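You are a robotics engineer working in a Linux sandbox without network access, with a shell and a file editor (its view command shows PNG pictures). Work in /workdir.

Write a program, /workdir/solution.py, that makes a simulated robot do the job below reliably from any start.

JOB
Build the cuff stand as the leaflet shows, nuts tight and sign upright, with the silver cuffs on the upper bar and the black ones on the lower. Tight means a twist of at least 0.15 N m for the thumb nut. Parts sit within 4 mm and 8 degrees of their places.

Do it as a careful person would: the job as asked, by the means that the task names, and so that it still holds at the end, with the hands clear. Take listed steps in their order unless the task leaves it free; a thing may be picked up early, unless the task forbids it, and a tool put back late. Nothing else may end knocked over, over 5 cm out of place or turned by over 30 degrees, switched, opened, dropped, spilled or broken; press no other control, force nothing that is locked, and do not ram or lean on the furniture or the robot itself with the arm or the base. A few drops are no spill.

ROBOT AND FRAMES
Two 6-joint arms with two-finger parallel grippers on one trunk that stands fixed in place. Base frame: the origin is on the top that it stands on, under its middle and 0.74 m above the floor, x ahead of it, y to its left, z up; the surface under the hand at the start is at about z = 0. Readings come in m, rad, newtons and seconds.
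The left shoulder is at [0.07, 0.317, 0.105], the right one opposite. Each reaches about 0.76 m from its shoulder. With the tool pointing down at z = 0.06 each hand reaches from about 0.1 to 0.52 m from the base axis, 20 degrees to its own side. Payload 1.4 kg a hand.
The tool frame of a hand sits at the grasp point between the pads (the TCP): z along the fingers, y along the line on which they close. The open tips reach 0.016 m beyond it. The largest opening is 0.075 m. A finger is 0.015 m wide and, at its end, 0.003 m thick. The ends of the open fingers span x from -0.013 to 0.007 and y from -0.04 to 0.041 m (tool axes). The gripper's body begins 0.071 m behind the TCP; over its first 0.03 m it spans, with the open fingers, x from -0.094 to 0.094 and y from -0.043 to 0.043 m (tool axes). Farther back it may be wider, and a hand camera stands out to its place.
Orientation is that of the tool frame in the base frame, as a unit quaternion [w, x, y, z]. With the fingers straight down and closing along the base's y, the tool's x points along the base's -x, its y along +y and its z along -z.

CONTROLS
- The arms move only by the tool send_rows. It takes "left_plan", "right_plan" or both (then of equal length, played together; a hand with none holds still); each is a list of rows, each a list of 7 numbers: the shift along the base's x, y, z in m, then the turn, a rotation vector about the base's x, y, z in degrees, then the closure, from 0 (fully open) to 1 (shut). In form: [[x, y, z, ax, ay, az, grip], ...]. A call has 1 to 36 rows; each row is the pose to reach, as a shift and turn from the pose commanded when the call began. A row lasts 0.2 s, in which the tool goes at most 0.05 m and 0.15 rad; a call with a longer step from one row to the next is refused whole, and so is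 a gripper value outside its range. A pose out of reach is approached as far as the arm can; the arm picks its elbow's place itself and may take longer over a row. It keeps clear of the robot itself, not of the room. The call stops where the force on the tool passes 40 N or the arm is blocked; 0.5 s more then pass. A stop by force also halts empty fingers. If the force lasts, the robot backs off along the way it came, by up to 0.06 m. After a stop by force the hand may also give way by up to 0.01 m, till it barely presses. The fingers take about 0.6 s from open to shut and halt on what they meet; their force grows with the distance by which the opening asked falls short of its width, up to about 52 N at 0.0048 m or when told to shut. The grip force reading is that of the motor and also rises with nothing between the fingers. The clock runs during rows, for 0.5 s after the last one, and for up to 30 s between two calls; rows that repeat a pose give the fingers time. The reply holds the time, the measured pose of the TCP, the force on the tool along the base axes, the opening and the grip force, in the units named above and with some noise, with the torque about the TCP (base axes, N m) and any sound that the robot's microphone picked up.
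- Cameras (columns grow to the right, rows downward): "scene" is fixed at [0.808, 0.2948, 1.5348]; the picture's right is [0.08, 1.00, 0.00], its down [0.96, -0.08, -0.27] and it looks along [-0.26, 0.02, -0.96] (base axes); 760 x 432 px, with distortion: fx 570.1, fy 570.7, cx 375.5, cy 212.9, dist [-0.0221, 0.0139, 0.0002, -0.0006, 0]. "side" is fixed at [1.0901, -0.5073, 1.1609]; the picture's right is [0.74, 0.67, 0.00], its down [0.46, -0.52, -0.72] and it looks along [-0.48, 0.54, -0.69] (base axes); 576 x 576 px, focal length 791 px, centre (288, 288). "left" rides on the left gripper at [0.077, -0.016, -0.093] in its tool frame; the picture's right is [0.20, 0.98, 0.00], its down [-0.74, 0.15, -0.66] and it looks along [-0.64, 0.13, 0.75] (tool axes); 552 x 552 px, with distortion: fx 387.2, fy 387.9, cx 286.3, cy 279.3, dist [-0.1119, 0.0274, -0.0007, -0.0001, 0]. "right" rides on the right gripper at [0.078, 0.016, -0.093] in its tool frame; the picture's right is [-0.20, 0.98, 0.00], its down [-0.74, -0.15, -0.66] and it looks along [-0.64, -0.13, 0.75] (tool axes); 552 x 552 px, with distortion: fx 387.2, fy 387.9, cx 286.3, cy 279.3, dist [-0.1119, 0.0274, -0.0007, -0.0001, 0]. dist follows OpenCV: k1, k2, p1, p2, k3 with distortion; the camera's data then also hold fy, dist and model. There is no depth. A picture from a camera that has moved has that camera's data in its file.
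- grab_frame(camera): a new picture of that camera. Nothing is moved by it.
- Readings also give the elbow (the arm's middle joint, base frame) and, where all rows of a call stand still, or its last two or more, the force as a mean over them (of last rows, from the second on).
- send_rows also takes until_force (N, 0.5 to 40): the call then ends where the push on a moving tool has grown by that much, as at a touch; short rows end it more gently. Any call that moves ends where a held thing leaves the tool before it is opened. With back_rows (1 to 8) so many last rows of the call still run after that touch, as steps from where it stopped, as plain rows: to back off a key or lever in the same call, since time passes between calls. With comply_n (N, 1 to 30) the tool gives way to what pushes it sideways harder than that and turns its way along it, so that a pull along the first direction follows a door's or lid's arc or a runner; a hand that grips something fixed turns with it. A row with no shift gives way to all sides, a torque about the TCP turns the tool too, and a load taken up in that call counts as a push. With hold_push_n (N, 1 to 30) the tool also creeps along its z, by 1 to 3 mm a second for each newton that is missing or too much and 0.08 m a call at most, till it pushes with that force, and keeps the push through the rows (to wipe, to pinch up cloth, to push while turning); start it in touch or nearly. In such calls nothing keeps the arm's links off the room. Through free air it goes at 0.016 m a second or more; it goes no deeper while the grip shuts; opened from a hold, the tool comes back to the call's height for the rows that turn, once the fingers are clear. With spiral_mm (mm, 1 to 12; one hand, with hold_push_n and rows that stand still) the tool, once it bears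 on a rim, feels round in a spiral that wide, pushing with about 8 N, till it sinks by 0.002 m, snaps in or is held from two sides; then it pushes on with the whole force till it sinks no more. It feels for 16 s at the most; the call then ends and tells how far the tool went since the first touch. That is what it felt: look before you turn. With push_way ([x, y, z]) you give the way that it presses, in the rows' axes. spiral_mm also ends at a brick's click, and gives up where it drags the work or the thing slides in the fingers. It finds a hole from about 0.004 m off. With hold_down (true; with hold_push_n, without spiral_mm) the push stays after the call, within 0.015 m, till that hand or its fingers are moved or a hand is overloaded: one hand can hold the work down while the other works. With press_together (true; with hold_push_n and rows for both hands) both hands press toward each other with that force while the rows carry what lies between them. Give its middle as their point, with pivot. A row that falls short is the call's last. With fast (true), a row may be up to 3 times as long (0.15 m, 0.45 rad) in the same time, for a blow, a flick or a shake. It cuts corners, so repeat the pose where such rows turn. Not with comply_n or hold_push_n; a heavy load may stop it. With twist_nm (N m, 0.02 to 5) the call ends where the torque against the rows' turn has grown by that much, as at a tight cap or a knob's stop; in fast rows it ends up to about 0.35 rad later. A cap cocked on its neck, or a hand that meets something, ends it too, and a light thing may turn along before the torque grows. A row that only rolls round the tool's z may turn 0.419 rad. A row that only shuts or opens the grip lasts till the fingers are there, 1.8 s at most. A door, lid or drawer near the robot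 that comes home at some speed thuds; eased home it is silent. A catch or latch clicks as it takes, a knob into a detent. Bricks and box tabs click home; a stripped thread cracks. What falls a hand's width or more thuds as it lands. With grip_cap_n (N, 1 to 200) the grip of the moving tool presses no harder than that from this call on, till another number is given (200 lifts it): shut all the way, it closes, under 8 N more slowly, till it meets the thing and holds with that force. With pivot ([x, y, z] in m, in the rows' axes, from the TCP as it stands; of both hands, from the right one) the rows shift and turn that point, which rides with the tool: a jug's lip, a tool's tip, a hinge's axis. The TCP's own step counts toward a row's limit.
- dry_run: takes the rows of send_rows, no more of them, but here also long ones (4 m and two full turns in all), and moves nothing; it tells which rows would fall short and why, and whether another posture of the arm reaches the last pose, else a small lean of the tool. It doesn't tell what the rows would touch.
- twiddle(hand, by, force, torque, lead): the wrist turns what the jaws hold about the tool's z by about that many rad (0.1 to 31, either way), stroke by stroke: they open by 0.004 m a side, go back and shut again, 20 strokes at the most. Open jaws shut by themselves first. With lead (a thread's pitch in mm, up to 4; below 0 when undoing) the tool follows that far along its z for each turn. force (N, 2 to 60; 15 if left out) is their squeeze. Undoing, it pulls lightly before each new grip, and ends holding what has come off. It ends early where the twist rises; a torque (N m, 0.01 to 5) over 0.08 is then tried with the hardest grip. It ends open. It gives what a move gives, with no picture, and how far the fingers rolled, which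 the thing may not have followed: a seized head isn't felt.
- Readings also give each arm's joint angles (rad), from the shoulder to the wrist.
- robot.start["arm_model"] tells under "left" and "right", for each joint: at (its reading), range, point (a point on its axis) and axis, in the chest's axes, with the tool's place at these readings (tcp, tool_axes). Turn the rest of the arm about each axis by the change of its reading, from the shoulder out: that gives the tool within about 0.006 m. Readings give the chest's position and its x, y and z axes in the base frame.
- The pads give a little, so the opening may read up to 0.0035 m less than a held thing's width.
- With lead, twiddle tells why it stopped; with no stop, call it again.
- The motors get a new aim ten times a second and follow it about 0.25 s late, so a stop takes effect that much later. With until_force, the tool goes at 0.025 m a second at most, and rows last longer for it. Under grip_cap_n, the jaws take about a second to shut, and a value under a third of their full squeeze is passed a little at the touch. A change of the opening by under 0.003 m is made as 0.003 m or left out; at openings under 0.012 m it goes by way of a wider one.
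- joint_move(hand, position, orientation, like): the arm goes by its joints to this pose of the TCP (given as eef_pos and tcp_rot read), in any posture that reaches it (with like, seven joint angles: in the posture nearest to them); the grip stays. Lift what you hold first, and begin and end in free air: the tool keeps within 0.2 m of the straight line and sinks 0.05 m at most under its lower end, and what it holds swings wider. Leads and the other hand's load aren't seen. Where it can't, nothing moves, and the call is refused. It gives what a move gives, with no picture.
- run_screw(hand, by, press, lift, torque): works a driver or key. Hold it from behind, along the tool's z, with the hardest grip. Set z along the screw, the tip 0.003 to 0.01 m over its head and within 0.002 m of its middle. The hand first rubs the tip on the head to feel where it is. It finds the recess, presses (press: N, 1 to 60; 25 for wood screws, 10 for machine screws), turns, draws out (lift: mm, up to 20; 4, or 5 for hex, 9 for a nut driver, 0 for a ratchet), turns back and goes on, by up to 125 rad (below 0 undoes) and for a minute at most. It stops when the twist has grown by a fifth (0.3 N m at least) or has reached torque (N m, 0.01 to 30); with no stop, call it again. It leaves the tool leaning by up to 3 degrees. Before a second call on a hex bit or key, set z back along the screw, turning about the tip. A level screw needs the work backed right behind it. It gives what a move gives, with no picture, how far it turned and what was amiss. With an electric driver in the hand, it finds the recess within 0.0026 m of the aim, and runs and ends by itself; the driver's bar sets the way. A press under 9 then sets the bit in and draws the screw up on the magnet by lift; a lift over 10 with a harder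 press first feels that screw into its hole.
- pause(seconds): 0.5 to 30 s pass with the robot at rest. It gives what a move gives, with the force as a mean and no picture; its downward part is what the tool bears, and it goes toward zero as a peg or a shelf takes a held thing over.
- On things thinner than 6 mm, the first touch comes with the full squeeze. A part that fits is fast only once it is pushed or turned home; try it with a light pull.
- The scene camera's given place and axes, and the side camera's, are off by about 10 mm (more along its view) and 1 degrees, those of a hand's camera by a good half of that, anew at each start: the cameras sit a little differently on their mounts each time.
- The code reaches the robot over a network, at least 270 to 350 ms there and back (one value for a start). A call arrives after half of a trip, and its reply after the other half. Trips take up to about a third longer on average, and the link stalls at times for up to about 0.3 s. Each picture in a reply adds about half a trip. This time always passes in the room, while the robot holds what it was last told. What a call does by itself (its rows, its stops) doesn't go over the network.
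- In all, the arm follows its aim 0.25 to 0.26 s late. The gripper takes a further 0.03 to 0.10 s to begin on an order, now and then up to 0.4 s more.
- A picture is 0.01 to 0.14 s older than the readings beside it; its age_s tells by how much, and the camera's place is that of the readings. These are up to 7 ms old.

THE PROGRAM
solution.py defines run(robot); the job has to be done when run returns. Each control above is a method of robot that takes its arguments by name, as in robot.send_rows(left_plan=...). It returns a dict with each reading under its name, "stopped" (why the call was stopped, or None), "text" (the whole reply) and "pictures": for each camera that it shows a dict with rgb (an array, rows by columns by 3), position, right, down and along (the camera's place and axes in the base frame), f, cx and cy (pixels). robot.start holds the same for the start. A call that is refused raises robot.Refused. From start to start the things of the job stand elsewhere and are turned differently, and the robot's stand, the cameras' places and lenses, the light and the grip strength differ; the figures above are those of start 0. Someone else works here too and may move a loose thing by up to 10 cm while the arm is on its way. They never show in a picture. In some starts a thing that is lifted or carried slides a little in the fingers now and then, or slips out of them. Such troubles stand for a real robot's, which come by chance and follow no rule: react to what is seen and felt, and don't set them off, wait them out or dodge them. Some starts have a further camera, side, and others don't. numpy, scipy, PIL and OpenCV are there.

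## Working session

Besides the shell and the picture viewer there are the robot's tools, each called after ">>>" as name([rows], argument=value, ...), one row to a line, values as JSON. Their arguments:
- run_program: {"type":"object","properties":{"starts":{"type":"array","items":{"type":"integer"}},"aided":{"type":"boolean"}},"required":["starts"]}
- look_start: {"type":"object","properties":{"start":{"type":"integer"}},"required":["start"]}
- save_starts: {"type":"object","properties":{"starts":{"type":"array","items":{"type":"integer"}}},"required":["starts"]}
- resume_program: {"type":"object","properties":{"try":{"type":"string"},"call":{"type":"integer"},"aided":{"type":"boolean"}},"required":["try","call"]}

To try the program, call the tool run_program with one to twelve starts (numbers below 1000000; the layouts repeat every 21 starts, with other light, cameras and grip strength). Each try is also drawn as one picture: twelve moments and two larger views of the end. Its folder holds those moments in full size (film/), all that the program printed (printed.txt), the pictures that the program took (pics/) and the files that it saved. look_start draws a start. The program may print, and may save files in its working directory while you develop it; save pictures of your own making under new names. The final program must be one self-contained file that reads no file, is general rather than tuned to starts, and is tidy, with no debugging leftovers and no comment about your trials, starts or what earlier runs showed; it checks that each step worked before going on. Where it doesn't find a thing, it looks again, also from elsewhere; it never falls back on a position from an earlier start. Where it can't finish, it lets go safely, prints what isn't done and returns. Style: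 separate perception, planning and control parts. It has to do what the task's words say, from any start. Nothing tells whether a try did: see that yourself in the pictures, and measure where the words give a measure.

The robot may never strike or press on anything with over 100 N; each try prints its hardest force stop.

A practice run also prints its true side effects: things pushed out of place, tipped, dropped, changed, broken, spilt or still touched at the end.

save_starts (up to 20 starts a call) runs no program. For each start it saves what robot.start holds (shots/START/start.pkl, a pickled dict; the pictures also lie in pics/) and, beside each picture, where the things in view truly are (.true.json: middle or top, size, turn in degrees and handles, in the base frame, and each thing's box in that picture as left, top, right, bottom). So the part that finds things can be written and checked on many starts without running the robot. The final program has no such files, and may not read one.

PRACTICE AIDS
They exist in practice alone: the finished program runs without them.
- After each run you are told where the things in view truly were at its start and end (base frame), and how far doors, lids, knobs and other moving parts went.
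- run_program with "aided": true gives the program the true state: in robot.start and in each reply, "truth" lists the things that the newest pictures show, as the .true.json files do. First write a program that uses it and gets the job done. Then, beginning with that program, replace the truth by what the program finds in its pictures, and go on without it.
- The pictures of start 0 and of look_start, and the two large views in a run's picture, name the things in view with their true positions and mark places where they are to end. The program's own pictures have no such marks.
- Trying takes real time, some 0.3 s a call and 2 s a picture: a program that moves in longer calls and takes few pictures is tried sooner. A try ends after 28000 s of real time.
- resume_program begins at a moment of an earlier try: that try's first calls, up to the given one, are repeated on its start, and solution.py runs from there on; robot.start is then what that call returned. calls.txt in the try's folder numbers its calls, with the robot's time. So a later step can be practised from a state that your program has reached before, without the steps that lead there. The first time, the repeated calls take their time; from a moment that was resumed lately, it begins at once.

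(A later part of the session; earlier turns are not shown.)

```bash
cd /workdir && cat src/c_vision.py src/e_belief.py src/e2_eyes.py
```

```text
from d_parts import *  # dev


# ----------------------------------------------------------------------------------------------
# Perception: pictures, and matching a shape's edges to them
# ----------------------------------------------------------------------------------------------

def sample(image, pixels):
    """The image's values at fractional pixels."""
    flat = np.float32(pixels).reshape(-1, 2)
    count = len(flat)
    grid = np.resize(flat, (count // 1000 + 1, 1000, 2))
    values = cv2.remap(image, grid, None, cv2.INTER_LINEAR, borderMode=cv2.BORDER_REPLICATE)
    return values.reshape(-1, *image.shape[2:])[:count].reshape(*np.shape(pixels)[:-1], *image.shape[2:])


class Picture:
    DIRECTIONS, GAMMA = 12, 2.2

    def __init__(self, data):
        self.data, self.rgb = data, np.float32(data['rgb'])
        self.size = np.array(self.rgb.shape[1::-1])
        self.focal = np.array([data['f'], data.get('fy', data['f'])])
        self.centre = np.array([data['cx'], data['cy']])
        self.lens = np.array(data.get('dist', np.zeros(5)), float)
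        axes = np.array([data['right'], data['down'], data['along']]).T
        self.given_pose = pose(data['position'], Rotation.from_matrix(axes).as_matrix())
        smooth = cv2.GaussianBlur(self.rgb, (0, 0), 0.8)
        red, green, blue = np.moveaxis(smooth, 2, 0)
        total = red + green + blue + 60
        self.tones = np.dstack([np.sqrt(total / 100), 3 * (red - green) / total,
                                1.5 * (red + green - 2 * blue) / total])
        self.slopes = [cv2.Scharr(self.tones, -1, 1 - k, k, scale=1 / 32) for k in (0, 1)]
        self.light = cv2.GaussianBlur((self.rgb / 255) ** self.GAMMA, (0, 0), 0.6)
        self.edge_maps = {}

    def beads(self):
        """The picture at half its size, bright where it shows a fine pattern and dark elsewhere."""
        disc = cv2.getStructuringElement(cv2.MORPH_ELLIPSE, (9, 9))
        grey = cv2.GaussianBlur(np.sqrt(self.rgb.mean(2) / 255), (0, 0), 0.6)
        fine = cv2.morphologyEx(grey, cv2.MORPH_CLOSE, disc) - cv2.morphologyEx(grey, cv2.MORPH_OPEN, disc)
        fine = cv2.morphologyEx(cv2.morphologyEx(fine, cv2.MORPH_CLOSE, disc), cv2.MORPH_OPEN, disc)
        return self.shrunk(0.5, np.dstack([150 + 100 * np.clip(fine / 0.05 - 0.6, 0, 1)] * 3))

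    def shrunk(self, scale, rgb):
        """A smaller picture of the same camera, made from an image of this one's size."""
        (f, fy), (cx, cy) = self.focal * scale, (self.centre + 0.5) * scale - 0.5
        rgb = cv2.resize(rgb, None, fx=scale, fy=scale, interpolation=cv2.INTER_AREA)
        return Picture({**self.data, 'rgb': rgb, 'f': f, 'fy': fy, 'cx': cx, 'cy': cy})

    def project(self, points):
        """Pixels of points that are given in the camera's axes."""
        flat = points[..., :2] / np.maximum(points[..., 2:], 1e-3)
        x, y = flat[..., :1], flat[..., 1:]
        k1, k2, p1, p2, k3 = self.lens
        r2 = np.minimum(x * x + y * y, 1.6)
        skew = np.clip(2 * (p1 * y + p2 * x), -0.01, 0.01)
        bent = flat * (1 + r2 * (k1 + r2 * (k2 + r2 * k3)) + skew) + r2 * np.array([p2, p1])
        return bent * self.focal + self.centre

    def rays(self, pixels):
        matrix = np.array([[self.focal[0], 0, self.centre[0]], [0, self.focal[1], self.centre[1]], [0, 0, 1]])
        flat = cv2.undistortPoints(np.reshape(pixels, (-1, 1, 2)).astype(float), matrix, self.lens)[:, 0]
        return np.c_[flat, np.ones(len(flat))]

    def contains(self, pixels, border=4):
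        return ((pixels > border) & (pixels < self.size - 1 - border)).all(-1)

    def edge_map(self, reach):
        """For each edge direction, how near (within about reach pixels) a clear edge is: 0 to 1."""
        if reach not in self.edge_maps:
            if reach == 1:
                maps = self._thin_edges()
            else:
                maps = self.edge_map(reach // 2)
                kernel = cv2.getStructuringElement(cv2.MORPH_ELLIPSE, (reach // 2 * 2 + 1,) * 2)
                maps = [cv2.blur(cv2.dilate(m, kernel), kernel.shape) for m in maps]
            self.edge_maps[reach] = np.array(maps)
        return self.edge_maps[reach]

    def _thin_edges(self):
        gx, gy = self.slopes
        along, across = (gx * gx - gy * gy).sum(2), 2 * (gx * gy).sum(2)
        strength = np.sqrt(np.hypot(along, across))
        angle = np.arctan2(across, along) / 2
        grid, step = np.float32(np.mgrid[:self.size[1], :self.size[0]][::-1]), (np.cos(angle), np.sin(angle))
        beside = [cv2.remap(strength, *(grid + k * np.array(step)), cv2.INTER_LINEAR) for k in (-1, 1)]
        floor = np.median(strength)
        clear = np.maximum(strength - 1.5 * floor, 0)
        clear = clear / (clear + 0.015) * (strength >= np.maximum(*beside))
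        maps = [clear * np.maximum(np.cos(2 * (angle - k * np.pi / self.DIRECTIONS)), 0) ** 4
                for k in range(self.DIRECTIONS)]
        return [np.minimum(2 * cv2.GaussianBlur(np.float32(m), (0, 0), 0.9), 1) for m in maps]

    def edges_across(self, pixels, normals, reach):
        """Offset along each normal to the likeliest edge, and that edge's clearness from 0 to 1."""
        steps = np.arange(-reach - 1, reach + 1.01, 0.5)
        tangents = normals[:, ::-1] * [1, -1]
        line = pixels[:, None] + steps[:, None] * normals[:, None]
        gx, gy = (np.mean([sample(g, line + k * tangents[:, None]) for k in (-1.2, 0, 1.2)], axis=0)
                  for g in self.slopes)
        across = np.linalg.norm(gx * normals[:, :1, None] + gy * normals[:, 1:, None], axis=2)
        along = np.linalg.norm(gx * tangents[:, :1, None] + gy * tangents[:, 1:, None], axis=2)
        before, middle, after = across[:, :-2], across[:, 1:-1], across[:, 2:]
        clear = np.maximum(middle - 1.5 * along[:, 1:-1] - 0.003, 0) * ((middle >= before) & (middle > after))
        clear = clear / (clear + 0.015)
        best = (clear * np.exp(-0.5 * (steps[1:-1] / (0.7 * reach)) ** 2)).argmax(1)
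        return self._settle(pixels, normals, tangents, steps[best + 1]), clear[np.arange(len(best)), best]

    def _settle(self, pixels, normals, tangents, offsets):
        """Moves each offset to where the light changes fastest; blur does not shift that place."""
        steps = np.arange(-2.5, 2.6, 0.5)
        line = pixels[:, None] + (offsets[:, None] + steps)[..., None] * normals[:, None]
        light = np.mean([sample(self.light, line + k * tangents[:, None]) for k in (-1.2, 0, 1.2)], axis=0)
        change = np.linalg.norm(light[:, 2:] - light[:, :-2], axis=2)
        change = np.maximum(change - 0.6 * change[:, 2:-2].max(1, keepdims=True), 0) + 1e-9
        return offsets + change @ steps[1:-1] / change.sum(1)


class Sight:
    """The edge points of a shape that show in a picture when the shape is at T (camera's axes)."""

    def __init__(self, picture, shape, T, screens):
        self.picture = picture
        shown = shape.seen_from(inverse(T)[:3, 3])
        points = carry(T, shape.points[shown])
        keep = (points[:, 2] > 0.02) & picture.contains(picture.project(points))
        for screen, S, margin in screens:
            back = inverse(S)
            keep[keep] = ~screen.blocks(carry(back, points[keep]), back[:3, 3], margin)
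        shown = shown[keep]
        self.points, self.tangents = shape.points[shown], shape.tangents[shown]
        self.outward = (shape.left[shown] + shape.right[shown]) / 2
        self.move(T)

    def move(self, T):
        """Pixels, edge normals and the pixels' change with a small motion of the shape."""
        project = self.picture.project
        points = carry(T, self.points)
        self.pixels = project(points)
        gain = np.stack([(project(points + 1e-5 * axis) - self.pixels) / 1e-5 for axis in T[:3, :3].T], axis=2)
        along = np.einsum('nij,nj->ni', gain, self.tangents)
        self.normals = unit(along[:, ::-1] * [1, -1])
        self.weights = np.linalg.norm(along, axis=1) * points[:, 2] / self.picture.focal[0]
        self.gains = np.concatenate([gain, np.cross(self.points[:, None], gain)], axis=2)

    def doubt(self, covariance):
        """How many pixels the edges may be off."""
        return np.sqrt(np.einsum('nij,jk,nik->n', self.gains, covariance, self.gains).mean())


class Match:
    """A shape's pose in the camera's axes, what the picture tells about it, and how well it fits."""

    def __init__(self, T, information=None, share=0.0, count=0):
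        self.T, self.share, self.count = T, share, count
        self.information = np.zeros((6, 6)) if information is None else information


def search_edges(picture, shape, T, covariance, screens, random):
    """Coarse search: the few poses within the covariance whose edges lie best on the picture's."""
    sight = Sight(picture, shape, T, screens)
    if len(sight.points) < 8 or sight.doubt(covariance) < 1.5:
        return [T]
    pick = random.permutation(len(sight.points))[:160]
    points, normals, weights = sight.points[pick], sight.normals[pick], sight.weights[pick]
    layer = np.round(np.arctan2(normals[:, 1], normals[:, 0]) / np.pi * picture.DIRECTIONS).astype(int)
    layer %= picture.DIRECTIONS
    weights = weights / np.sqrt(np.bincount(layer // 2)[layer // 2])
    root = np.linalg.cholesky(covariance + 1e-14 * np.eye(6))
    doubt = sight.doubt(covariance)

    def scores(draws, reach):
        motions = draws @ root.T
        turned = np.einsum('kij,nj->kni', Rotation.from_rotvec(motions[:, 3:]).as_matrix(), points)
        pixels = picture.project(carry(T, turned + motions[:, None, :3]))
        u, v = np.moveaxis(np.clip(np.round(pixels), 0, picture.size - 1).astype(int), 2, 0)
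        hits = np.where(picture.contains(pixels, 0), picture.edge_map(reach)[layer, v, u], 0.2)
        return hits @ weights / weights.sum() - 0.004 * (draws ** 2).sum(1)

    reaches = [r for r in (16, 8, 4, 2, 1) if r <= max(doubt / 1.5, 2)]
    draws = 1.3 * random.standard_normal((1500, 6))
    flat = sight.gains[pick].reshape(-1, 6) @ root
    for reach in reaches:
        stride = np.linalg.cholesky(np.linalg.inv(np.eye(6) * 3 + flat.T @ flat / len(pick) / (0.5 * reach) ** 2))
        for _ in range(3):
            best = distinct(draws[np.argsort(-scores(draws, reach))], flat[::8], 0.6 * reach, 20)
            draws = np.vstack([best, np.repeat(best, 25, 0) + random.standard_normal((25 * len(best), 6)) @ stride.T])
    best = distinct(draws[np.argsort(-scores(draws, 1))], flat[::8], 2.0, 3)
    return [nudged(T, root @ draw) for draw in best]


def distinct(draws, gains, gap, count):
    """The first draws that differ from one another by gap pixels."""
    places = draws[:400] @ gains.T
    free, chosen = np.ones(len(places), bool), []
    while free.any() and len(chosen) < count:
        chosen.append(free.argmax())
        free &= ((places - places[chosen[-1]]) ** 2).mean(1) > gap ** 2
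    return draws[chosen]


def refine_edges(picture, shape, T, expected, covariance, screens):
    """Fine fit of the edges, starting at T and held lightly to the expected pose.

    A seventh unknown lets the shape swell, so that its apparent size does not count for too much."""
    prior = np.diag(np.r_[np.zeros(6), shape.swell ** -2])
    prior[:6, :6] = np.linalg.inv(covariance + 1e-14 * np.eye(6))
    for step, reach in enumerate((4, 3, 3, 2, 2, 2)):
        if step % 2 == 0:
            sight = Sight(picture, shape, T, screens)
            if len(sight.points) < 8:
                return Match(expected)
        offsets, clear = picture.edges_across(sight.pixels, sight.normals, round(reach * shape.roughness))
        gains = np.einsum('ni,nij->nj', sight.normals, sight.gains)
        gains = np.c_[gains, (gains[:, :3] * sight.outward).sum(1)]
        worth = sight.weights * min(1.0, 25 / sight.weights.sum()) / (0.6 * shape.roughness) ** 2
        motion, pull = np.zeros(7), prior @ np.r_[motion_between(T, expected), 0]
        for _ in range(4):
            weights = worth * clear / (1 + ((offsets - gains @ motion) / (0.3 * reach * shape.roughness)) ** 2) ** 2
            information = (gains.T * weights) @ gains
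            motion = np.linalg.solve(information + prior, gains.T @ (weights * offsets) + pull)
        T = nudged(T, motion)
        sight.move(T)
    hits = np.minimum(clear / 0.4, 1) * np.exp(-0.5 * ((offsets - gains @ motion) / shape.roughness) ** 2)
    shared = information[:6, 6]
    information = information[:6, :6] - np.outer(shared, shared) / (information + prior)[6, 6]
    return Match(T, information, hits @ sight.weights / sight.weights.sum(), len(hits))


def match_edges(picture, shape, expected, covariance, screens=()):
    picture = picture.beads if isinstance(shape, Ring) else picture
    random = np.random.default_rng(0)
    prior = np.linalg.inv(covariance + 1e-14 * np.eye(6))

    def merit(match):
        off = motion_between(expected, match.T)
        return match.share - 0.004 * off @ prior @ off

    starts = search_edges(picture, shape, expected, covariance, screens, random)
    return max((refine_edges(picture, shape, T, expected, covariance, screens) for T in starts), key=merit)
from c_vision import *  # dev


# ----------------------------------------------------------------------------------------------
# Perception: one Kalman filter over the arm's errors, the cameras' places and the things' poses
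# ----------------------------------------------------------------------------------------------

def adjoint(T):
    """Carries a small motion from a pose's own axes to those that the pose is given in."""
    A = np.kron(np.eye(2), T[:3, :3])
    A[:3, 3:] = np.cross(T[:3, 3], T[:3, :3].T).T
    return A


def level_spread(T, shifts_mm, turns_deg):
    """Like spread, but given along the world's axes for a thing at T."""
    A = np.kron(np.eye(2), T[:3, :3].T)
    return A @ spread(shifts_mm, turns_deg) @ A.T


class Frame:
    """A pose, with its small motion for a change in each of the filter's unknowns."""

    def __init__(self, T, gain):
        self.T, self.gain = T, gain

    def __matmul__(self, other):
        T, gain = (other.T, other.gain) if isinstance(other, Frame) else (other, 0)
        return Frame(self.T @ T, adjoint(inverse(T)) @ self.gain + gain)

    def inverse(self):
        return Frame(inverse(self.T), -adjoint(self.T) @ self.gain)


class Body:
    """Something with a pose of its own, which is given in its parent's axes or the world's."""

    def __init__(self, name, kind, slot):
        self.name, self.kind, self.slot = name, kind, slot
        self.T = self.parent = None


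class Belief:
    OFFSET_DOUBT = np.array([1.5, 1.5, 1.5, 2.5, 2.5, 2.5]) * DEG
    FLEX = np.array([0, 0.05, 0.05, 0.4, 0.4, 0.4]) * DEG
    PLAY = np.array([0, 0, 0, 0.1, 0.1, 0.1]) * DEG
    WOBBLE = np.array([0.08, 0.05, 0.06, 0.12, 0.12, 0.12]) * DEG

    def __init__(self, arm, posture):
        self.arm, self.posture, self.opening, self.load = arm, posture, FULL_OPENING, 0.0
        self.errors = np.array([np.zeros(6), self.FLEX, self.PLAY, np.zeros(6)])
        self.P = np.diag(np.r_[self.OFFSET_DOUBT, 0.7 * self.FLEX, 0.8 * self.PLAY, self.WOBBLE] ** 2)
        self.bodies = []
        self.hand = Body('hand', None, None)
        self.foot, self.camera = self.add('foot'), self.add('camera')
        self.place(self.foot, pose(arm.foot), spread((8, 5, 3), (0.5, 0.8, 0.3)))
        self.place(self.camera, CAMERA_MOUNT, spread((3, 4, 5.5), 0.4), self.hand)

    def add(self, name, kind=None):
        body = Body(name, kind, slice(len(self.P), len(self.P) + 6))
        self.P = np.pad(self.P, (0, 6))
        self.bodies.append(body)
        return body

    def __getitem__(self, name):
        return next(body for body in self.bodies if body.name == name)

    def things(self):
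        return [body for body in self.bodies if body.kind and body.T is not None]

    def place(self, body, T, covariance, parent=None):
        """Forgets all about the body and starts from this pose."""
        body.T, body.parent = T, parent
        self.P[body.slot], self.P[:, body.slot] = 0, 0
        self.loosen(body, covariance)

    def loosen(self, body, covariance):
        self.P[body.slot, body.slot] += covariance

    def attach(self, body, parent):
        """From now on the body moves with that parent, or with nothing."""
        frame = self.frame(body) if parent is None else self.between(parent, body)
        change = np.eye(len(self.P))
        change[body.slot] = frame.gain
        self.P = change @ self.P @ change.T
        body.T, body.parent = frame.T, parent

    def arrive(self, posture):
        """A new reading of the joints; the more a joint has turned, the less its wobble is known."""
        turned = np.abs(posture - self.posture)
        kept = np.r_[np.ones(18), np.exp(-turned / 0.05 - turned.max() / 0.3), np.ones(len(self.P) - 24)]
        self.P *= np.outer(kept, kept)
        self.P[18:24, 18:24] += np.diag(self.WOBBLE ** 2 * (1 - kept[18:24] ** 2))
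        self.errors[3] *= kept[18:24]
        self.posture = posture

    def _error_terms(self, postures):
        torques = self.arm.weight_torques(postures, self.load)
        return np.stack([np.ones_like(torques), torques, np.tanh(torques / 0.05), np.ones_like(torques)], axis=-2)

    def true_postures(self, readings):
        return readings + (self._error_terms(readings) * self.errors).sum(-2)

    def readings_for(self, postures):
        guess = 2 * postures - self.true_postures(postures)
        return guess + postures - self.true_postures(guess)

    @property
    def stand(self):
        """Carries the arm's own axes to the world's."""
        return self.foot.T @ pose(-self.arm.foot)

    def frame(self, body):
        gain = np.zeros((6, len(self.P)))
        if body is self.hand:
            tools = self.arm.forward(self.true_postures(self.posture) + 1e-5 * np.eye(7, 6, -1))
            joints = np.array([motion_between(tools[0], T) / 1e-5 for T in tools[1:]]).T
            gain[:, :24] = np.hstack([joints * terms for terms in self._error_terms(self.posture)])
            return self.frame(self.foot) @ pose(-self.arm.foot) @ Frame(tools[0], gain)
        gain[:, body.slot] = np.eye(6)
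        own = Frame(body.T, gain)
        return own if body.parent is None else self.frame(body.parent) @ own

    def between(self, origin, body):
        return self.frame(origin).inverse() @ self.frame(body)

    def where(self, body):
        if body is self.hand:
            return self.stand @ self.arm.forward(self.true_postures(self.posture))
        return body.T if body.parent is None else self.where(body.parent) @ body.T

    def doubt(self, frame):
        return frame.gain @ self.P @ frame.gain.T

    def spot_doubt(self, body, origin=None):
        """How far the body's origin may be off, in the world or from another body."""
        frame = self.frame(body) if origin is None else self.between(origin, body)
        return np.sqrt(np.trace(self.doubt(frame)[:3, :3]))

    def observe(self, frame, T, information):
        """Takes in that the frame is at T, as surely as the information matrix says."""
        weight = information @ np.linalg.inv(np.eye(6) + self.doubt(frame) @ information)
        blend_in = self.P @ frame.gain.T @ weight
        change = blend_in @ motion_between(frame.T, T)
        self.P = self.P - blend_in @ frame.gain @ self.P
        self.P = (self.P + self.P.T) / 2
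        self.errors += change[:24].reshape(4, 6)
        for body in self.bodies:
            if body.T is not None:
                body.T = nudged(body.T, change[body.slot])
from e_belief import *  # dev


# ----------------------------------------------------------------------------------------------
# Perception: what the hand camera tells about things whose places are roughly known
# ----------------------------------------------------------------------------------------------

class Eyes:
    def __init__(self, robot, belief):
        self.robot, self.belief = robot, belief
        self.picture = None

    def snap(self):
        belief = self.belief
        self.picture = Picture(self.robot.grab_frame(camera='left')['pictures']['left'])
        belief.arrive(belief.arm.backward(self.picture.given_pose @ inverse(CAMERA_MOUNT)))
        self.hand, self.fingers = hand_shape(belief.opening)

    def screens(self, body):
        """What may hide the body, in the camera's axes."""
        belief = self.belief
        eye = inverse(belief.where(belief.camera))
        others = [(other.kind.shape, eye @ belief.where(other), 0.7 * MM) for other in belief.things()
                  if other is not body and other.kind is not BOARD]
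        return [(self.hand, inverse(belief.camera.T), 0.8 * MM), *others]

    def share_in_view(self, body):
        """How much of the body's edges should show in the picture."""
        T, shape = self.belief.between(self.belief.camera, body).T, body.kind.shape
        if not self.picture.contains(self.picture.project(carry(T, shape.points))).any():
            return 0.0
        shown = len(Sight(self.picture, shape, T, self.screens(body)).points)
        return shown / max(len(shape.seen_from(inverse(T)[:3, 3])), 1)

    def see_fingers(self):
        frame = self.belief.between(self.belief.camera, self.belief.hand)
        match = match_edges(self.picture, self.fingers, frame.T, self.belief.doubt(frame) + spread(0.3, 0.1))
        note('fingers', match, frame)  # dev
        if match.share > 0.6:
            self.belief.observe(frame, match.T, floored(match.information, spread(0.1, 0.03)))

    def see(self, body, slack=None):
        """Whether the body shows about where it is believed to be; if so, the belief is sharpened.

        Slack is the covariance of a move that it may have made since it was last seen."""
        belief, kind, screens = self.belief, body.kind, self.screens(body)
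        frame = belief.between(belief.camera, body)
        doubt = 2 * belief.doubt(frame) + spread(0.5, 0.2)
        match, moved = match_edges(self.picture, kind.shape, frame.T, doubt, screens), 0
        if slack is not None:
            other = match_edges(self.picture, kind.shape, frame.T, doubt + slack, screens)
            off = motion_between(frame.T, other.T)
            surprise = off @ floored(other.information, doubt) @ off
            if surprise > 12 and (other.share > match.share + 0.04 or not plausible(frame.T, match.T, doubt)):
                note('(tight)', match, frame)  # dev
                match, moved = other, slack
        seen = match.share > 0.55 and match.count > 15 and plausible(frame.T, match.T, doubt + moved)
        note(body.name, match, frame, seen, belief)  # dev
        if seen:
            belief.loosen(body, moved)
            belief.observe(frame, match.T, floored(match.information, kind.blur))
        return seen


def plausible(expected, T, covariance):
    off = motion_between(expected, T)
    return off @ np.linalg.solve(covariance, off) < 20


def floored(information, covariance):
    """The information that is left when a further error is reckoned with."""
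    return information @ np.linalg.inv(np.eye(6) + covariance @ information)


def note(name, match, frame, seen=None, belief=None):  # dev
    K = np.repeat([1000, 57.3], 3)  # dev
    print('      see', name, seen, 'share %.2f n %d' % (match.share, match.count), 'off', np.round(motion_between(frame.T, match.T) * K, 1), '' if belief is None else 'sd %s' % np.round(np.sqrt(np.diag(belief.doubt(frame))) * K, 1))  # dev
```

```bash
cd /workdir && cat src/f_planning.py
```

```text
from e3_finding import *  # dev


# ----------------------------------------------------------------------------------------------
# Planning: what is in the way, how to hold a part, where to look from, and how to get there
# ----------------------------------------------------------------------------------------------

Grasp = namedtuple('Grasp', 'T width opening cost')
Plan = namedtuple('Plan', 'cost grasp way')
NO_PLAN = Plan(np.inf, None, None)
JOINT_REACH = np.array([0.45, 0.45, 0.35, 0.25, 0.2, 0.13])
BACK_OFF, LIFT, LET_GO, STROKE_STEP = 0.045, 0.035, 0.009, 6 * DEG
HOLE_OPENING, HOLE_GRIP = 0.069, (TALL_Y - SHORT_Y - HOLE) * MM


class Room:
    """The things that the arm has to keep clear of."""

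    def __init__(self, belief, placed):
        self.belief, self.arm, self.stand, self.placed = belief, belief.arm, belief.stand, placed
        self.solids = [(solid, inverse(T), carry(T, solid.corners).min(0), carry(T, solid.corners).max(0))
                       for shape, T in placed for solid in shape.solids]

    def plus(self, placed):
        return Room(self.belief, self.placed + placed)

    def gaps(self, centres, radii, horizon=0.04):
        """For each set of balls, its least distance from anything, the table included."""
        low, high = (centres - radii[:, None]).min(1) - horizon, (centres + radii[:, None]).max(1) + horizon
        gaps = np.minimum(low[:, 2] + horizon, horizon)
        for solid, back, least, most in self.solids:
            near = ((low < most) & (high > least)).all(1)
            if near.any():
                gaps[near] = np.minimum(gaps[near], (solid.distance(carry(back, centres[near])) - radii).min(1))
        return gaps

    def side_gaps(self, kind, poses):
        """For a part lying at each pose, its least distance from the things around it."""
        raised = Room(self.belief, [(shape, shift(z=1) @ T) for shape, T in self.placed if shape is not BOARD.shape])
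        return raised.gaps(carry(shift(z=1) @ poses, kind.balls[:, :3]), kind.balls[:, 3])

    def clearances(self, postures, openings, held=None):
        """How far the fingers, and how far all the rest, are from touching anything."""
        tools = self.stand @ self.arm.forward(postures)
        links, thick = self.arm.link_balls(postures)
        links = carry(self.stand, links)
        riders = PALM_BALLS if held is None else np.vstack([PALM_BALLS, held])
        centres = carry(tools, riders[:, :3])
        outer = slice(len(PALM_BALLS) - 3, None)
        own = np.linalg.norm(centres[:, outer, None] - links[:, None, :14], axis=-1) - riders[outer, 3:] - thick[:14]
        rest = np.min([self.gaps(centres, riders[:, 3]), self.gaps(links[:, 3:], thick[3:]), own.min((1, 2)) + 0.01], 0)
        return self.gaps(carry(tools, opened_fingers(openings)), FINGER_BALLS[:, 3]), rest

    def postures(self, tools):
        return self.arm.backward(inverse(self.stand) @ tools)

    def joint_strain(self, moves):
        """For each row of tool poses, a cost of coming near the joints' ends."""
        room = self.arm.room(self.postures(moves)).min(-1)
        return np.where(room > 2 * DEG, 2 * np.exp(-np.abs(room) / (5 * DEG)), np.inf)

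    def space_strain(self, moves, openings):
        """For each row of tool poses, a cost of coming near things."""
        count, length = moves.shape[:2]
        gaps = self.clearances(self.postures(moves).reshape(-1, 6), np.repeat(openings, length))
        fingers, rest = (gap.reshape(count, length).min(1) for gap in gaps)
        strain = 2 * np.exp(-np.abs(fingers) / (2 * MM)) + 4 * np.exp(-np.abs(rest) / (6 * MM))
        return np.where((fingers > 0.7 * MM) & (rest > 4 * MM), strain, np.inf)

    def hides(self, point, eyes):
        """For each eye, whether something stands between it and the point."""
        line = point + (eyes - point)[:, None] * np.linspace(0.25, 0.9, 14)[:, None]
        return self.gaps(line, np.zeros(14)) < 0.006


def cheapest(floors, extra, enough=12, batch=60):
    """Costs floors + extra(indices), worked out only for the likeliest candidates; else infinite."""
    costs = np.full(len(floors), np.inf)
    order = np.argsort(floors)[:min(np.isfinite(floors).sum(), 4000)]
    for first in range(0, len(order), batch):
        chosen = order[first:first + batch]
        if (costs <= floors[chosen[0]] + (first > 500) * 10).sum() >= enough:
            break
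        costs[chosen] = floors[chosen] + extra(chosen)
    return costs


def taking(tools):
    """The poses on the way to each grasp and up from it."""
    return np.stack([tools @ shift(z=-BACK_OFF), tools @ shift(z=-BACK_OFF / 2), tools @ shift(z=-0.01), tools,
                     shift(z=LIFT) @ tools], axis=-3)


def leaving(way, grasps):
    """The poses that bring a part along its way with each grasp, and the hand back from its end."""
    tools = np.array(way) @ grasps[..., None, :, :]
    return np.concatenate([tools, tools[..., -1:, :, :] @ shifts(z=[-12, -35])], axis=-3)


def imagined(base):
    """For each step on a base at that pose: its ways, and the shapes that stand by then."""
    places, built = {'base': base}, [(BASE.shape, base)]
    for step in LEAFLET:
        way = places[step.seat] @ step.way
        yield step, [way @ twin for twin in step.kind.twins], built
        places[step.name], built = way[-1], built + [(step.kind.shape, way[-1])]


class Router:
    """Grows a tree of postures from each end till the two meet. Near the ends it needs less margin."""
    RAISED = np.array([0, -0.35, 1.35, 0.9, np.pi / 2, 0])

    def __init__(self, room, start, goal, opening, held, margin):
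        self.room, self.ends, self.opening, self.held, self.margin = room, np.array([start, goal]), opening, held, margin
        self.end_gaps = np.minimum(self.gaps(self.ends), margin)

    def gaps(self, postures):
        return np.minimum(*self.room.clearances(postures, np.full(len(postures), self.opening), self.held))

    def advance(self, a, b):
        """How far one gets going straight from a to b: b itself, a posture on the way, or None."""
        postures = np.linspace(a, b, int(np.abs(b - a) @ JOINT_REACH / 0.012) + 2)
        away = np.linalg.norm((postures[:, None] - self.ends) * JOINT_REACH, axis=2)
        needed = np.minimum(self.margin, (self.end_gaps - 1 * MM + 0.3 * self.margin * away / 0.04).min(1))
        for first in range(0, len(postures), 24):
            blocked = np.flatnonzero(self.gaps(postures[first:first + 24]) < needed[first:first + 24])
            if len(blocked):
                return postures[first + blocked[0] - 2] if first + blocked[0] > 3 else None
        return b

    def guess(self, random, end, width):
        """A posture to try: the end's pose backed off and lifted, or one between the ends and raised."""
        while True:
            if random.random() < 0.35:
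                T = self.room.arm.forward(end) @ shift(z=-0.1 * random.random())
                posture = self.room.arm.backward(shift(z=0.12 * random.random()) @ T)
            else:
                posture = end + random.choice([0, 0.25, 0.5]) * (self.ends.sum(0) - 2 * end)
                posture = posture + random.random() * (self.RAISED - posture) * [0, 1, 1, 1, 0.6, 0.3]
            posture = posture + random.standard_normal(6) * random.random() * width / JOINT_REACH
            if self.room.arm.room(posture) > 4 * DEG:
                return posture

    def search(self, random, tries):
        trees = [[[end]] for end in self.ends]

        def grow(tree, aim):
            path = min(tree, key=lambda path: np.linalg.norm((path[-1] - aim) * JOINT_REACH))
            reached = self.advance(path[-1], aim)
            if reached is not None:
                tree.append([*path, reached])
            return reached

        if grow(trees[0], trees[1][0][0]) is trees[1][0][0]:
            return self.ends[1:]
        for k in range(tries):
            reached = grow(trees[k % 2], self.guess(random, self.ends[k % 2], 0.02 + 0.1 * k / tries))
            if reached is not None and grow(trees[1 - k % 2], reached) is reached:
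                return self.shortened(trees[0][-1] + trees[1][-1][-2::-1])
        return None

    def shortened(self, path):
        kept = [0]
        while kept[-1] < len(path) - 1:
            here = kept[-1]
            kept.append(next((k for k in range(len(path) - 1, here + 1, -1)
                              if self.advance(path[here], path[k]) is path[k]), here + 1))
        return np.array(path)[kept[1:]]


class Planner:
    def __init__(self, belief):
        self.belief, self.arm = belief, belief.arm
        self.fixtures = []
        self.random = np.random.default_rng(1)
        self.pools = {}

    def keep_out(self, board, other_hand):
        """The leaflet's corner behind the board, the trunk, the arm's own foot and the other arm."""
        corners = carry(board, BOARD.shape.corners)
        rear, edge = corners[:, 0].min(), max(corners[:, 1].mean() + 0.03, self.arm.foot[1] + 0.1)
        self.fixtures = [
            (Shape([box((-200, 0), 600, (0, 300))], spacing=500), shift(rear - 0.01, edge + 0.3) @ turn(Y, -27 * DEG)),
            (Shape([prism(12, [(0, 100), (90, 100)]), prism(12, [(0, 50), (900, 50)])], spacing=500), pose()),
            (Shape([box((-40, 45), 204, (0, 8)), prism(12, [(0, 100), (60, 100)])], spacing=500), pose(self.arm.foot)),
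            (Shape([box((-110, 400), 150, (-300, 130))], spacing=500), other_hand)]

    def margin(self):
        """The clearance to keep on the way, which is wider as long as the arm's errors are unknown."""
        return 0.018 + 1.5 * self.belief.spot_doubt(self.belief.hand, self.belief['base'])

    def room(self, *leave_out):
        belief = self.belief
        placed = [(body.kind.shape, belief.where(body)) for body in belief.things()
                  if body.parent is not belief.hand and body not in leave_out]
        return Room(belief, self.fixtures + placed)

    def pool(self, kind):
        """Many grasps of a part in which only the pads come near it."""
        if kind not in self.pools:
            tools, widths, costs = kind.grasps(self.random, 5000)
            openings = np.minimum(widths + self.random.choice([9, 14, 20], len(widths)) * MM, FULL_OPENING)
            fingers = kind.shape.distance(carry(tools, opened_fingers(widths + 4 * MM))) - FINGER_BALLS[:, 3]
            palm = (kind.shape.distance(carry(tools, PALM_BALLS[:, :3])) - PALM_BALLS[:, 3]).min(1)
            costs = costs + 4 * np.exp(-np.abs(palm) / (4 * MM)) + 2 * np.exp(-(openings - widths) / (6 * MM))
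            good = (fingers.min(1) > 1 * MM) & (palm > 3 * MM)
            if kind.rests:
                ups = np.unique(np.round([(rest @ twin)[2] for rest in kind.rests for twin in kind.twins], 5), axis=0)
                balls = np.concatenate([opened_fingers(openings), np.tile(PALM_BALLS[:, :3], (len(tools), 1, 1))], 1)
                balls, radii = carry(tools, balls), np.r_[FINGER_BALLS[:, 3], PALM_BALLS[:, 3] + 5 * MM]
                good &= np.max([(balls @ up[:3] + up[3] - radii).min(1) for up in ups], axis=0) > 1.5 * MM
            self.pools[kind] = Grasp(tools[good], widths[good], openings[good], costs[good])
        return self.pools[kind]

    def transfer(self, kind, start, ways, room):
        """The best plan to take a part at start and bring it along one of the ways."""
        pool, ways = self.pool(kind), np.array(ways)
        takes = taking(start @ pool.T)
        usable = np.flatnonzero(np.isfinite(room.joint_strain(takes)))
        usable = self.random.permutation(usable)[:20000 // len(ways)]
        leaves = np.array([leaving(way, pool.T[usable]) for way in ways])
        floors = pool.cost[usable] + room.joint_strain(takes[usable]) + room.joint_strain(leaves)

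        def extra(chosen):
            way, k = np.unravel_index(chosen, floors.shape)
            strain = room.space_strain(takes[usable[k]], pool.opening[usable[k]])
            go = np.isfinite(strain)
            if go.any():
                strain[go] += room.space_strain(leaves[way[go], k[go]], pool.width[usable[k[go]]] + LET_GO)
            return strain

        costs = cheapest(floors.ravel(), extra, 3)
        if not np.isfinite(costs).any():
            return NO_PLAN
        way, k = np.unravel_index(costs.argmin(), floors.shape)
        return Plan(costs.min(), Grasp(*(field[usable[k]] for field in pool)), ways[way])

    def best_grasps(self, kind, moves, openings, room, count=40):
        """The pool's indices that serve best for one of the stacks of moves, and their costs."""
        pool = self.pool(kind)
        floors = pool.cost + room.joint_strain(moves)
        floors = floors + self.random.random(floors.shape)
        flat, openings = moves.reshape(-1, *moves.shape[2:]), np.tile(openings, len(moves))
        costs = cheapest(floors.ravel(), lambda k: room.space_strain(flat[k], openings[k]), 2 * count)
        costs = costs.reshape(floors.shape).min(0)
        best = np.argsort(costs)[:min(count, np.isfinite(costs).sum())]
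        return best, costs[best]

    def free_rests(self, kind, room, count=250):
        """Poses in which a part could lie on a free, handy place of the board."""
        board, tries = self.belief.where(self.belief['board']), 25 * count
        spots = board @ shifts(self.random.uniform(-400, 400, tries), self.random.uniform(-150, 150, tries))
        rests = spots @ turns(Z, self.random.uniform(-np.pi, np.pi, tries)) @ kind.rests[0]
        corners = carry(inverse(board) @ rests, kind.shape.corners)
        reach = np.linalg.norm(rests[:, :2, 3] - self.arm.foot[:2], axis=1)
        rests = rests[(np.abs(corners[..., :2]) < [0.405, 0.155]).all((1, 2)) & (reach > 0.17) & (reach < 0.46)]
        return rests[room.side_gaps(kind, rests) > 0.018][:count]

    def from_rest(self, kind, indices, costs):
        """For these grasps of the pool, the twins with which they come from above at a part that lies."""
        twins = np.array(kind.twins)
        which, twin = np.nonzero((kind.rests[0] @ twins @ self.pool(kind).T[indices, None])[..., 2, 2] < -0.5)
        keep = self.random.permutation(len(which))[:120]
        return indices[which[keep]], twins[twin[keep]], costs[which[keep]]

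    def regrasp(self, kind, start, ways, room, later):
        """A plan that lays a part down where, in the later room, it can be taken anew for one of the ways."""
        pool, rests = self.pool(kind), self.free_rests(kind, later)
        ways = np.array(ways)[self.random.permutation(len(ways))[:6]]
        sides = [self.from_rest(kind, *self.best_grasps(kind, moves, openings, around, 80)) for moves, openings, around in (
            (taking(start @ pool.T)[None], pool.opening, room),
            (np.array([leaving(way, pool.T) for way in ways]), pool.width + LET_GO, later))]
        best = NO_PLAN
        if not (len(rests) and all(len(indices) for indices, _, _ in sides)):
            return best
        moves = [taking(rests[:, None] @ twins @ pool.T[indices]) for indices, twins, _ in sides]
        floors = [costs + room.joint_strain(move) for (_, _, costs), move in zip(sides, moves)]
        for k in np.argsort(floors[0].min(1) + floors[1].min(1))[:40]:
            first, last = (cheapest(floor[k], lambda i: around.space_strain(move[k, i], pool.opening[indices[i]]), 1, 20)
                           for (indices, _, _), move, floor, around in zip(sides, moves, floors, (room, later)))
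            if first.min() + last.min() < best.cost:
                index, twin, _ = (field[first.argmin()] for field in sides[0])
                way = np.array([shift(z=LIFT) @ rests[k] @ twin, rests[k] @ twin])
                best = Plan(first.min() + last.min(), Grasp(*(field[index] for field in pool)), way)
        return best

    def take_strain(self, body, room):
        """How hard it is to pick up a part, going by its tenth best grasp."""
        pool = self.pool(body.kind)
        costs = self.best_grasps(body.kind, taking(body.T @ pool.T)[None], pool.opening, room, 10)[1]
        return costs[-1] if len(costs) == 10 else np.inf

    def stand_strain(self, base):
        """Builds the stand in thought on a base at that pose: how hard the hardest steps would be."""
        bare = self.room(*(body for body in self.belief.things() if body.kind not in (BOARD, HOLDER)))
        costs = []
        for step, ways, built in imagined(base):
            if step.kind not in (SIGN, NUT):
                pool = self.pool(step.kind)
                moves = np.array([leaving(way, pool.T) for way in ways])
                found = self.best_grasps(step.kind, moves, pool.width + LET_GO, bare.plus(built), 20)[1]
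                costs.append(found[-1] if len(found) == 20 else 10)
        return np.linalg.norm(costs)

    def base_move(self, count=6000):
        """A plan that brings the base to where the stand can be built with ease, slot toward the arm."""
        belief, random = self.belief, self.random
        start, board = belief.where(belief['base']), belief.where(belief['board'])
        room, foot = self.room(belief['base']), belief.foot.T[:3, 3]
        bearing, reach = random.uniform(-55, 35, count) * DEG, random.uniform(0.23, 0.36, count)
        skew = random.choice([-1, 1], count) * random.uniform(20, 68, count) * DEG
        goals = turns(Z, bearing + skew - np.pi / 2)
        goals[:, :3, 3] = np.c_[foot[:2] + reach[:, None] * np.c_[np.cos(bearing), np.sin(bearing)],
                                np.full(count, BOARD_TOP + BASE_HEIGHT)]
        over = (np.abs(carry(inverse(board) @ goals, BASE.shape.corners)[..., :2]) - [0.42, 0.17]).max((1, 2))
        gaps = room.side_gaps(BASE, goals)
        costs = (((np.abs(skew) - 48 * DEG) / (18 * DEG)) ** 2 + ((reach - 0.3) / 0.05) ** 2 + np.maximum(over, 0) / 0.02
                 + np.linalg.norm(goals[:, :2, 3] - start[:2, 3], axis=1) / 0.15 + 3 * np.exp(-np.abs(gaps) / 0.015))
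        order = [k for k in np.argsort(costs) if gaps[k] > 0.008 and over[k] < 0.04]
        plans = []
        for k in order[:400]:
            if any(apart(goals[k], plan.way[-1])[0] < 0.03 and apart(goals[k], plan.way[-1])[1] < 0.2 for plan in plans):
                continue
            plan = self.base_carry(start, goals[k], room)
            if plan.grasp:
                plans.append(plan._replace(cost=plan.cost + costs[k] + self.stand_strain(goals[k])))
                if len(plans) == 4:
                    break
        return min(plans, key=lambda plan: plan.cost, default=NO_PLAN)

    def base_carry(self, start, goal, room):
        """The lowest way for the base, held with a fingertip in each of its holes."""
        best, shares = NO_PLAN, np.linspace(0, 1, 17)
        twist = wrap(heading(goal[:3, 0]) - heading(start[:3, 0]))
        for angle in (twist, twist - np.copysign(2 * np.pi, twist)):
            path = turns(Z, heading(start[:3, 0]) + shares * angle)
            path[:, :3, 3] = goal[:3, 3] + (1 - shares[:, None]) * (start[:3, 3] - goal[:3, 3]) * [1, 1, 0]
            for grasp, shallow in BASE.hole_grasps:
                for lift in (0.015, 0.03, 0.065, 0.08):
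                    way = np.array([start, *(shift(z=lift) @ path), goal])
                    tools = np.array([shift(z=0.03) @ start, *way, shift(z=0.03) @ goal])[None] @ grasp
                    cost = room.joint_strain(tools)[0] + lift / 0.03 + shallow
                    if cost < best.cost and room.gaps(carry(way[1:-1], BASE.balls[:, :3]), BASE.balls[:, 3]).min() > 0.01:
                        cost += room.space_strain(tools, [HOLE_OPENING])[0]
                        if cost < best.cost:
                            best = Plan(cost, Grasp(grasp, HOLE_GRIP, HOLE_OPENING, 0), way)
        return best

    def nut_stroke(self, nut):
        """The widest clockwise swing of the tool about a nut's centre, and where to come in and out."""
        room, post, best = self.room(nut), nut.parent, []
        heights = post.kind.body + BAR_WIDTH + NUT_HEIGHT / 2 + np.array([1, THREAD])
        centres = shifts(*(carry(self.belief.where(post), heights[:, None] * Z * MM) / MM).T)
        swing = turns(Z, np.arange(2 * np.pi, -2 * np.pi, -STROKE_STEP))
        for tilt in (0, 15, 25, 32, 38, 44):
            tools = swing @ shift(z=0.0035) @ turn(Y, (180 - tilt) * DEG) @ shift(x=0.0003, z=-0.01)
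            moves = centres @ tools[:, None]
            good = room.joint_strain(moves) < 1
            good[good] = room.space_strain(moves[good], np.full(good.sum(), 0.036)) < 2.5
            ends = np.flatnonzero(np.diff(np.r_[0, good, 0])).reshape(-1, 2)
            for first, last in ends:
                if min(last - first, 24) > len(best) + 2:
                    spare = max(last - first - 24, 0) // 2
                    best = tools[first + spare:last - spare]
        if len(best) < 5:
            raise Trouble('no room to turn the nut')
        return best, room.joint_strain(centres @ best[:, None] @ shift(z=-0.03)).argmin()

    def viewpoint(self, point, near, opening, distance=0.17, target=None, held=None, count=600):
        """A posture close to near in which the hand camera sees the point past the fingertips."""
        random, room = self.random, self.room()
        tools = (turns(Z, random.uniform(-np.pi, np.pi, count)) @ turns(Y, random.uniform(-70, 15, count) * DEG)
                 @ turn(Y, np.pi))
        rays = unit(np.c_[random.uniform(-0.1, 0.15, count), random.uniform(-0.42, -0.22, count), np.ones(count)])
        ranges = distance * random.uniform(0.9, 1.5, count)
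        seen = carry(self.belief.camera.T, rays * ranges[:, None])
        tools[:, :3, 3] = point - np.einsum('nij,nj->ni', tools[:, :3, :3], seen)
        postures, eyes = room.postures(tools), (tools @ self.belief.camera.T)[:, :3, 3]
        floors = (room.joint_strain(tools[:, None]) + 2 * ranges / distance + 2 * (1 - unit(eyes - point)[:, 2])
                  + 5 * np.linalg.norm((np.nan_to_num(postures) - near) * JOINT_REACH, axis=1))
        others, margin = self.room(target), self.margin()

        def extra(k):
            gaps = np.minimum(*room.clearances(postures[k], np.full(len(k), opening), held))
            return np.where(gaps > min(margin, 0.039), 3.0 * others.hides(point, eyes[k]), np.inf)

        costs = cheapest(floors, extra, 1)
        if not np.isfinite(costs).any():
            raise Trouble('no place to look from')
        return postures[costs.argmin()]

    def route(self, start, goal, opening, held=None):
        """Postures that lead from start to goal, well clear of everything where there is room."""
        wide = min(self.margin(), 0.039)
        for margin, tries in ((wide, 100), (0.7 * wide, 200), (0.4 * wide, 500)):
            corners = Router(self.room(), start, goal, opening, held, margin).search(self.random, tries)
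            if corners is not None:
                return corners
        raise Trouble('no free way for the arm')
```

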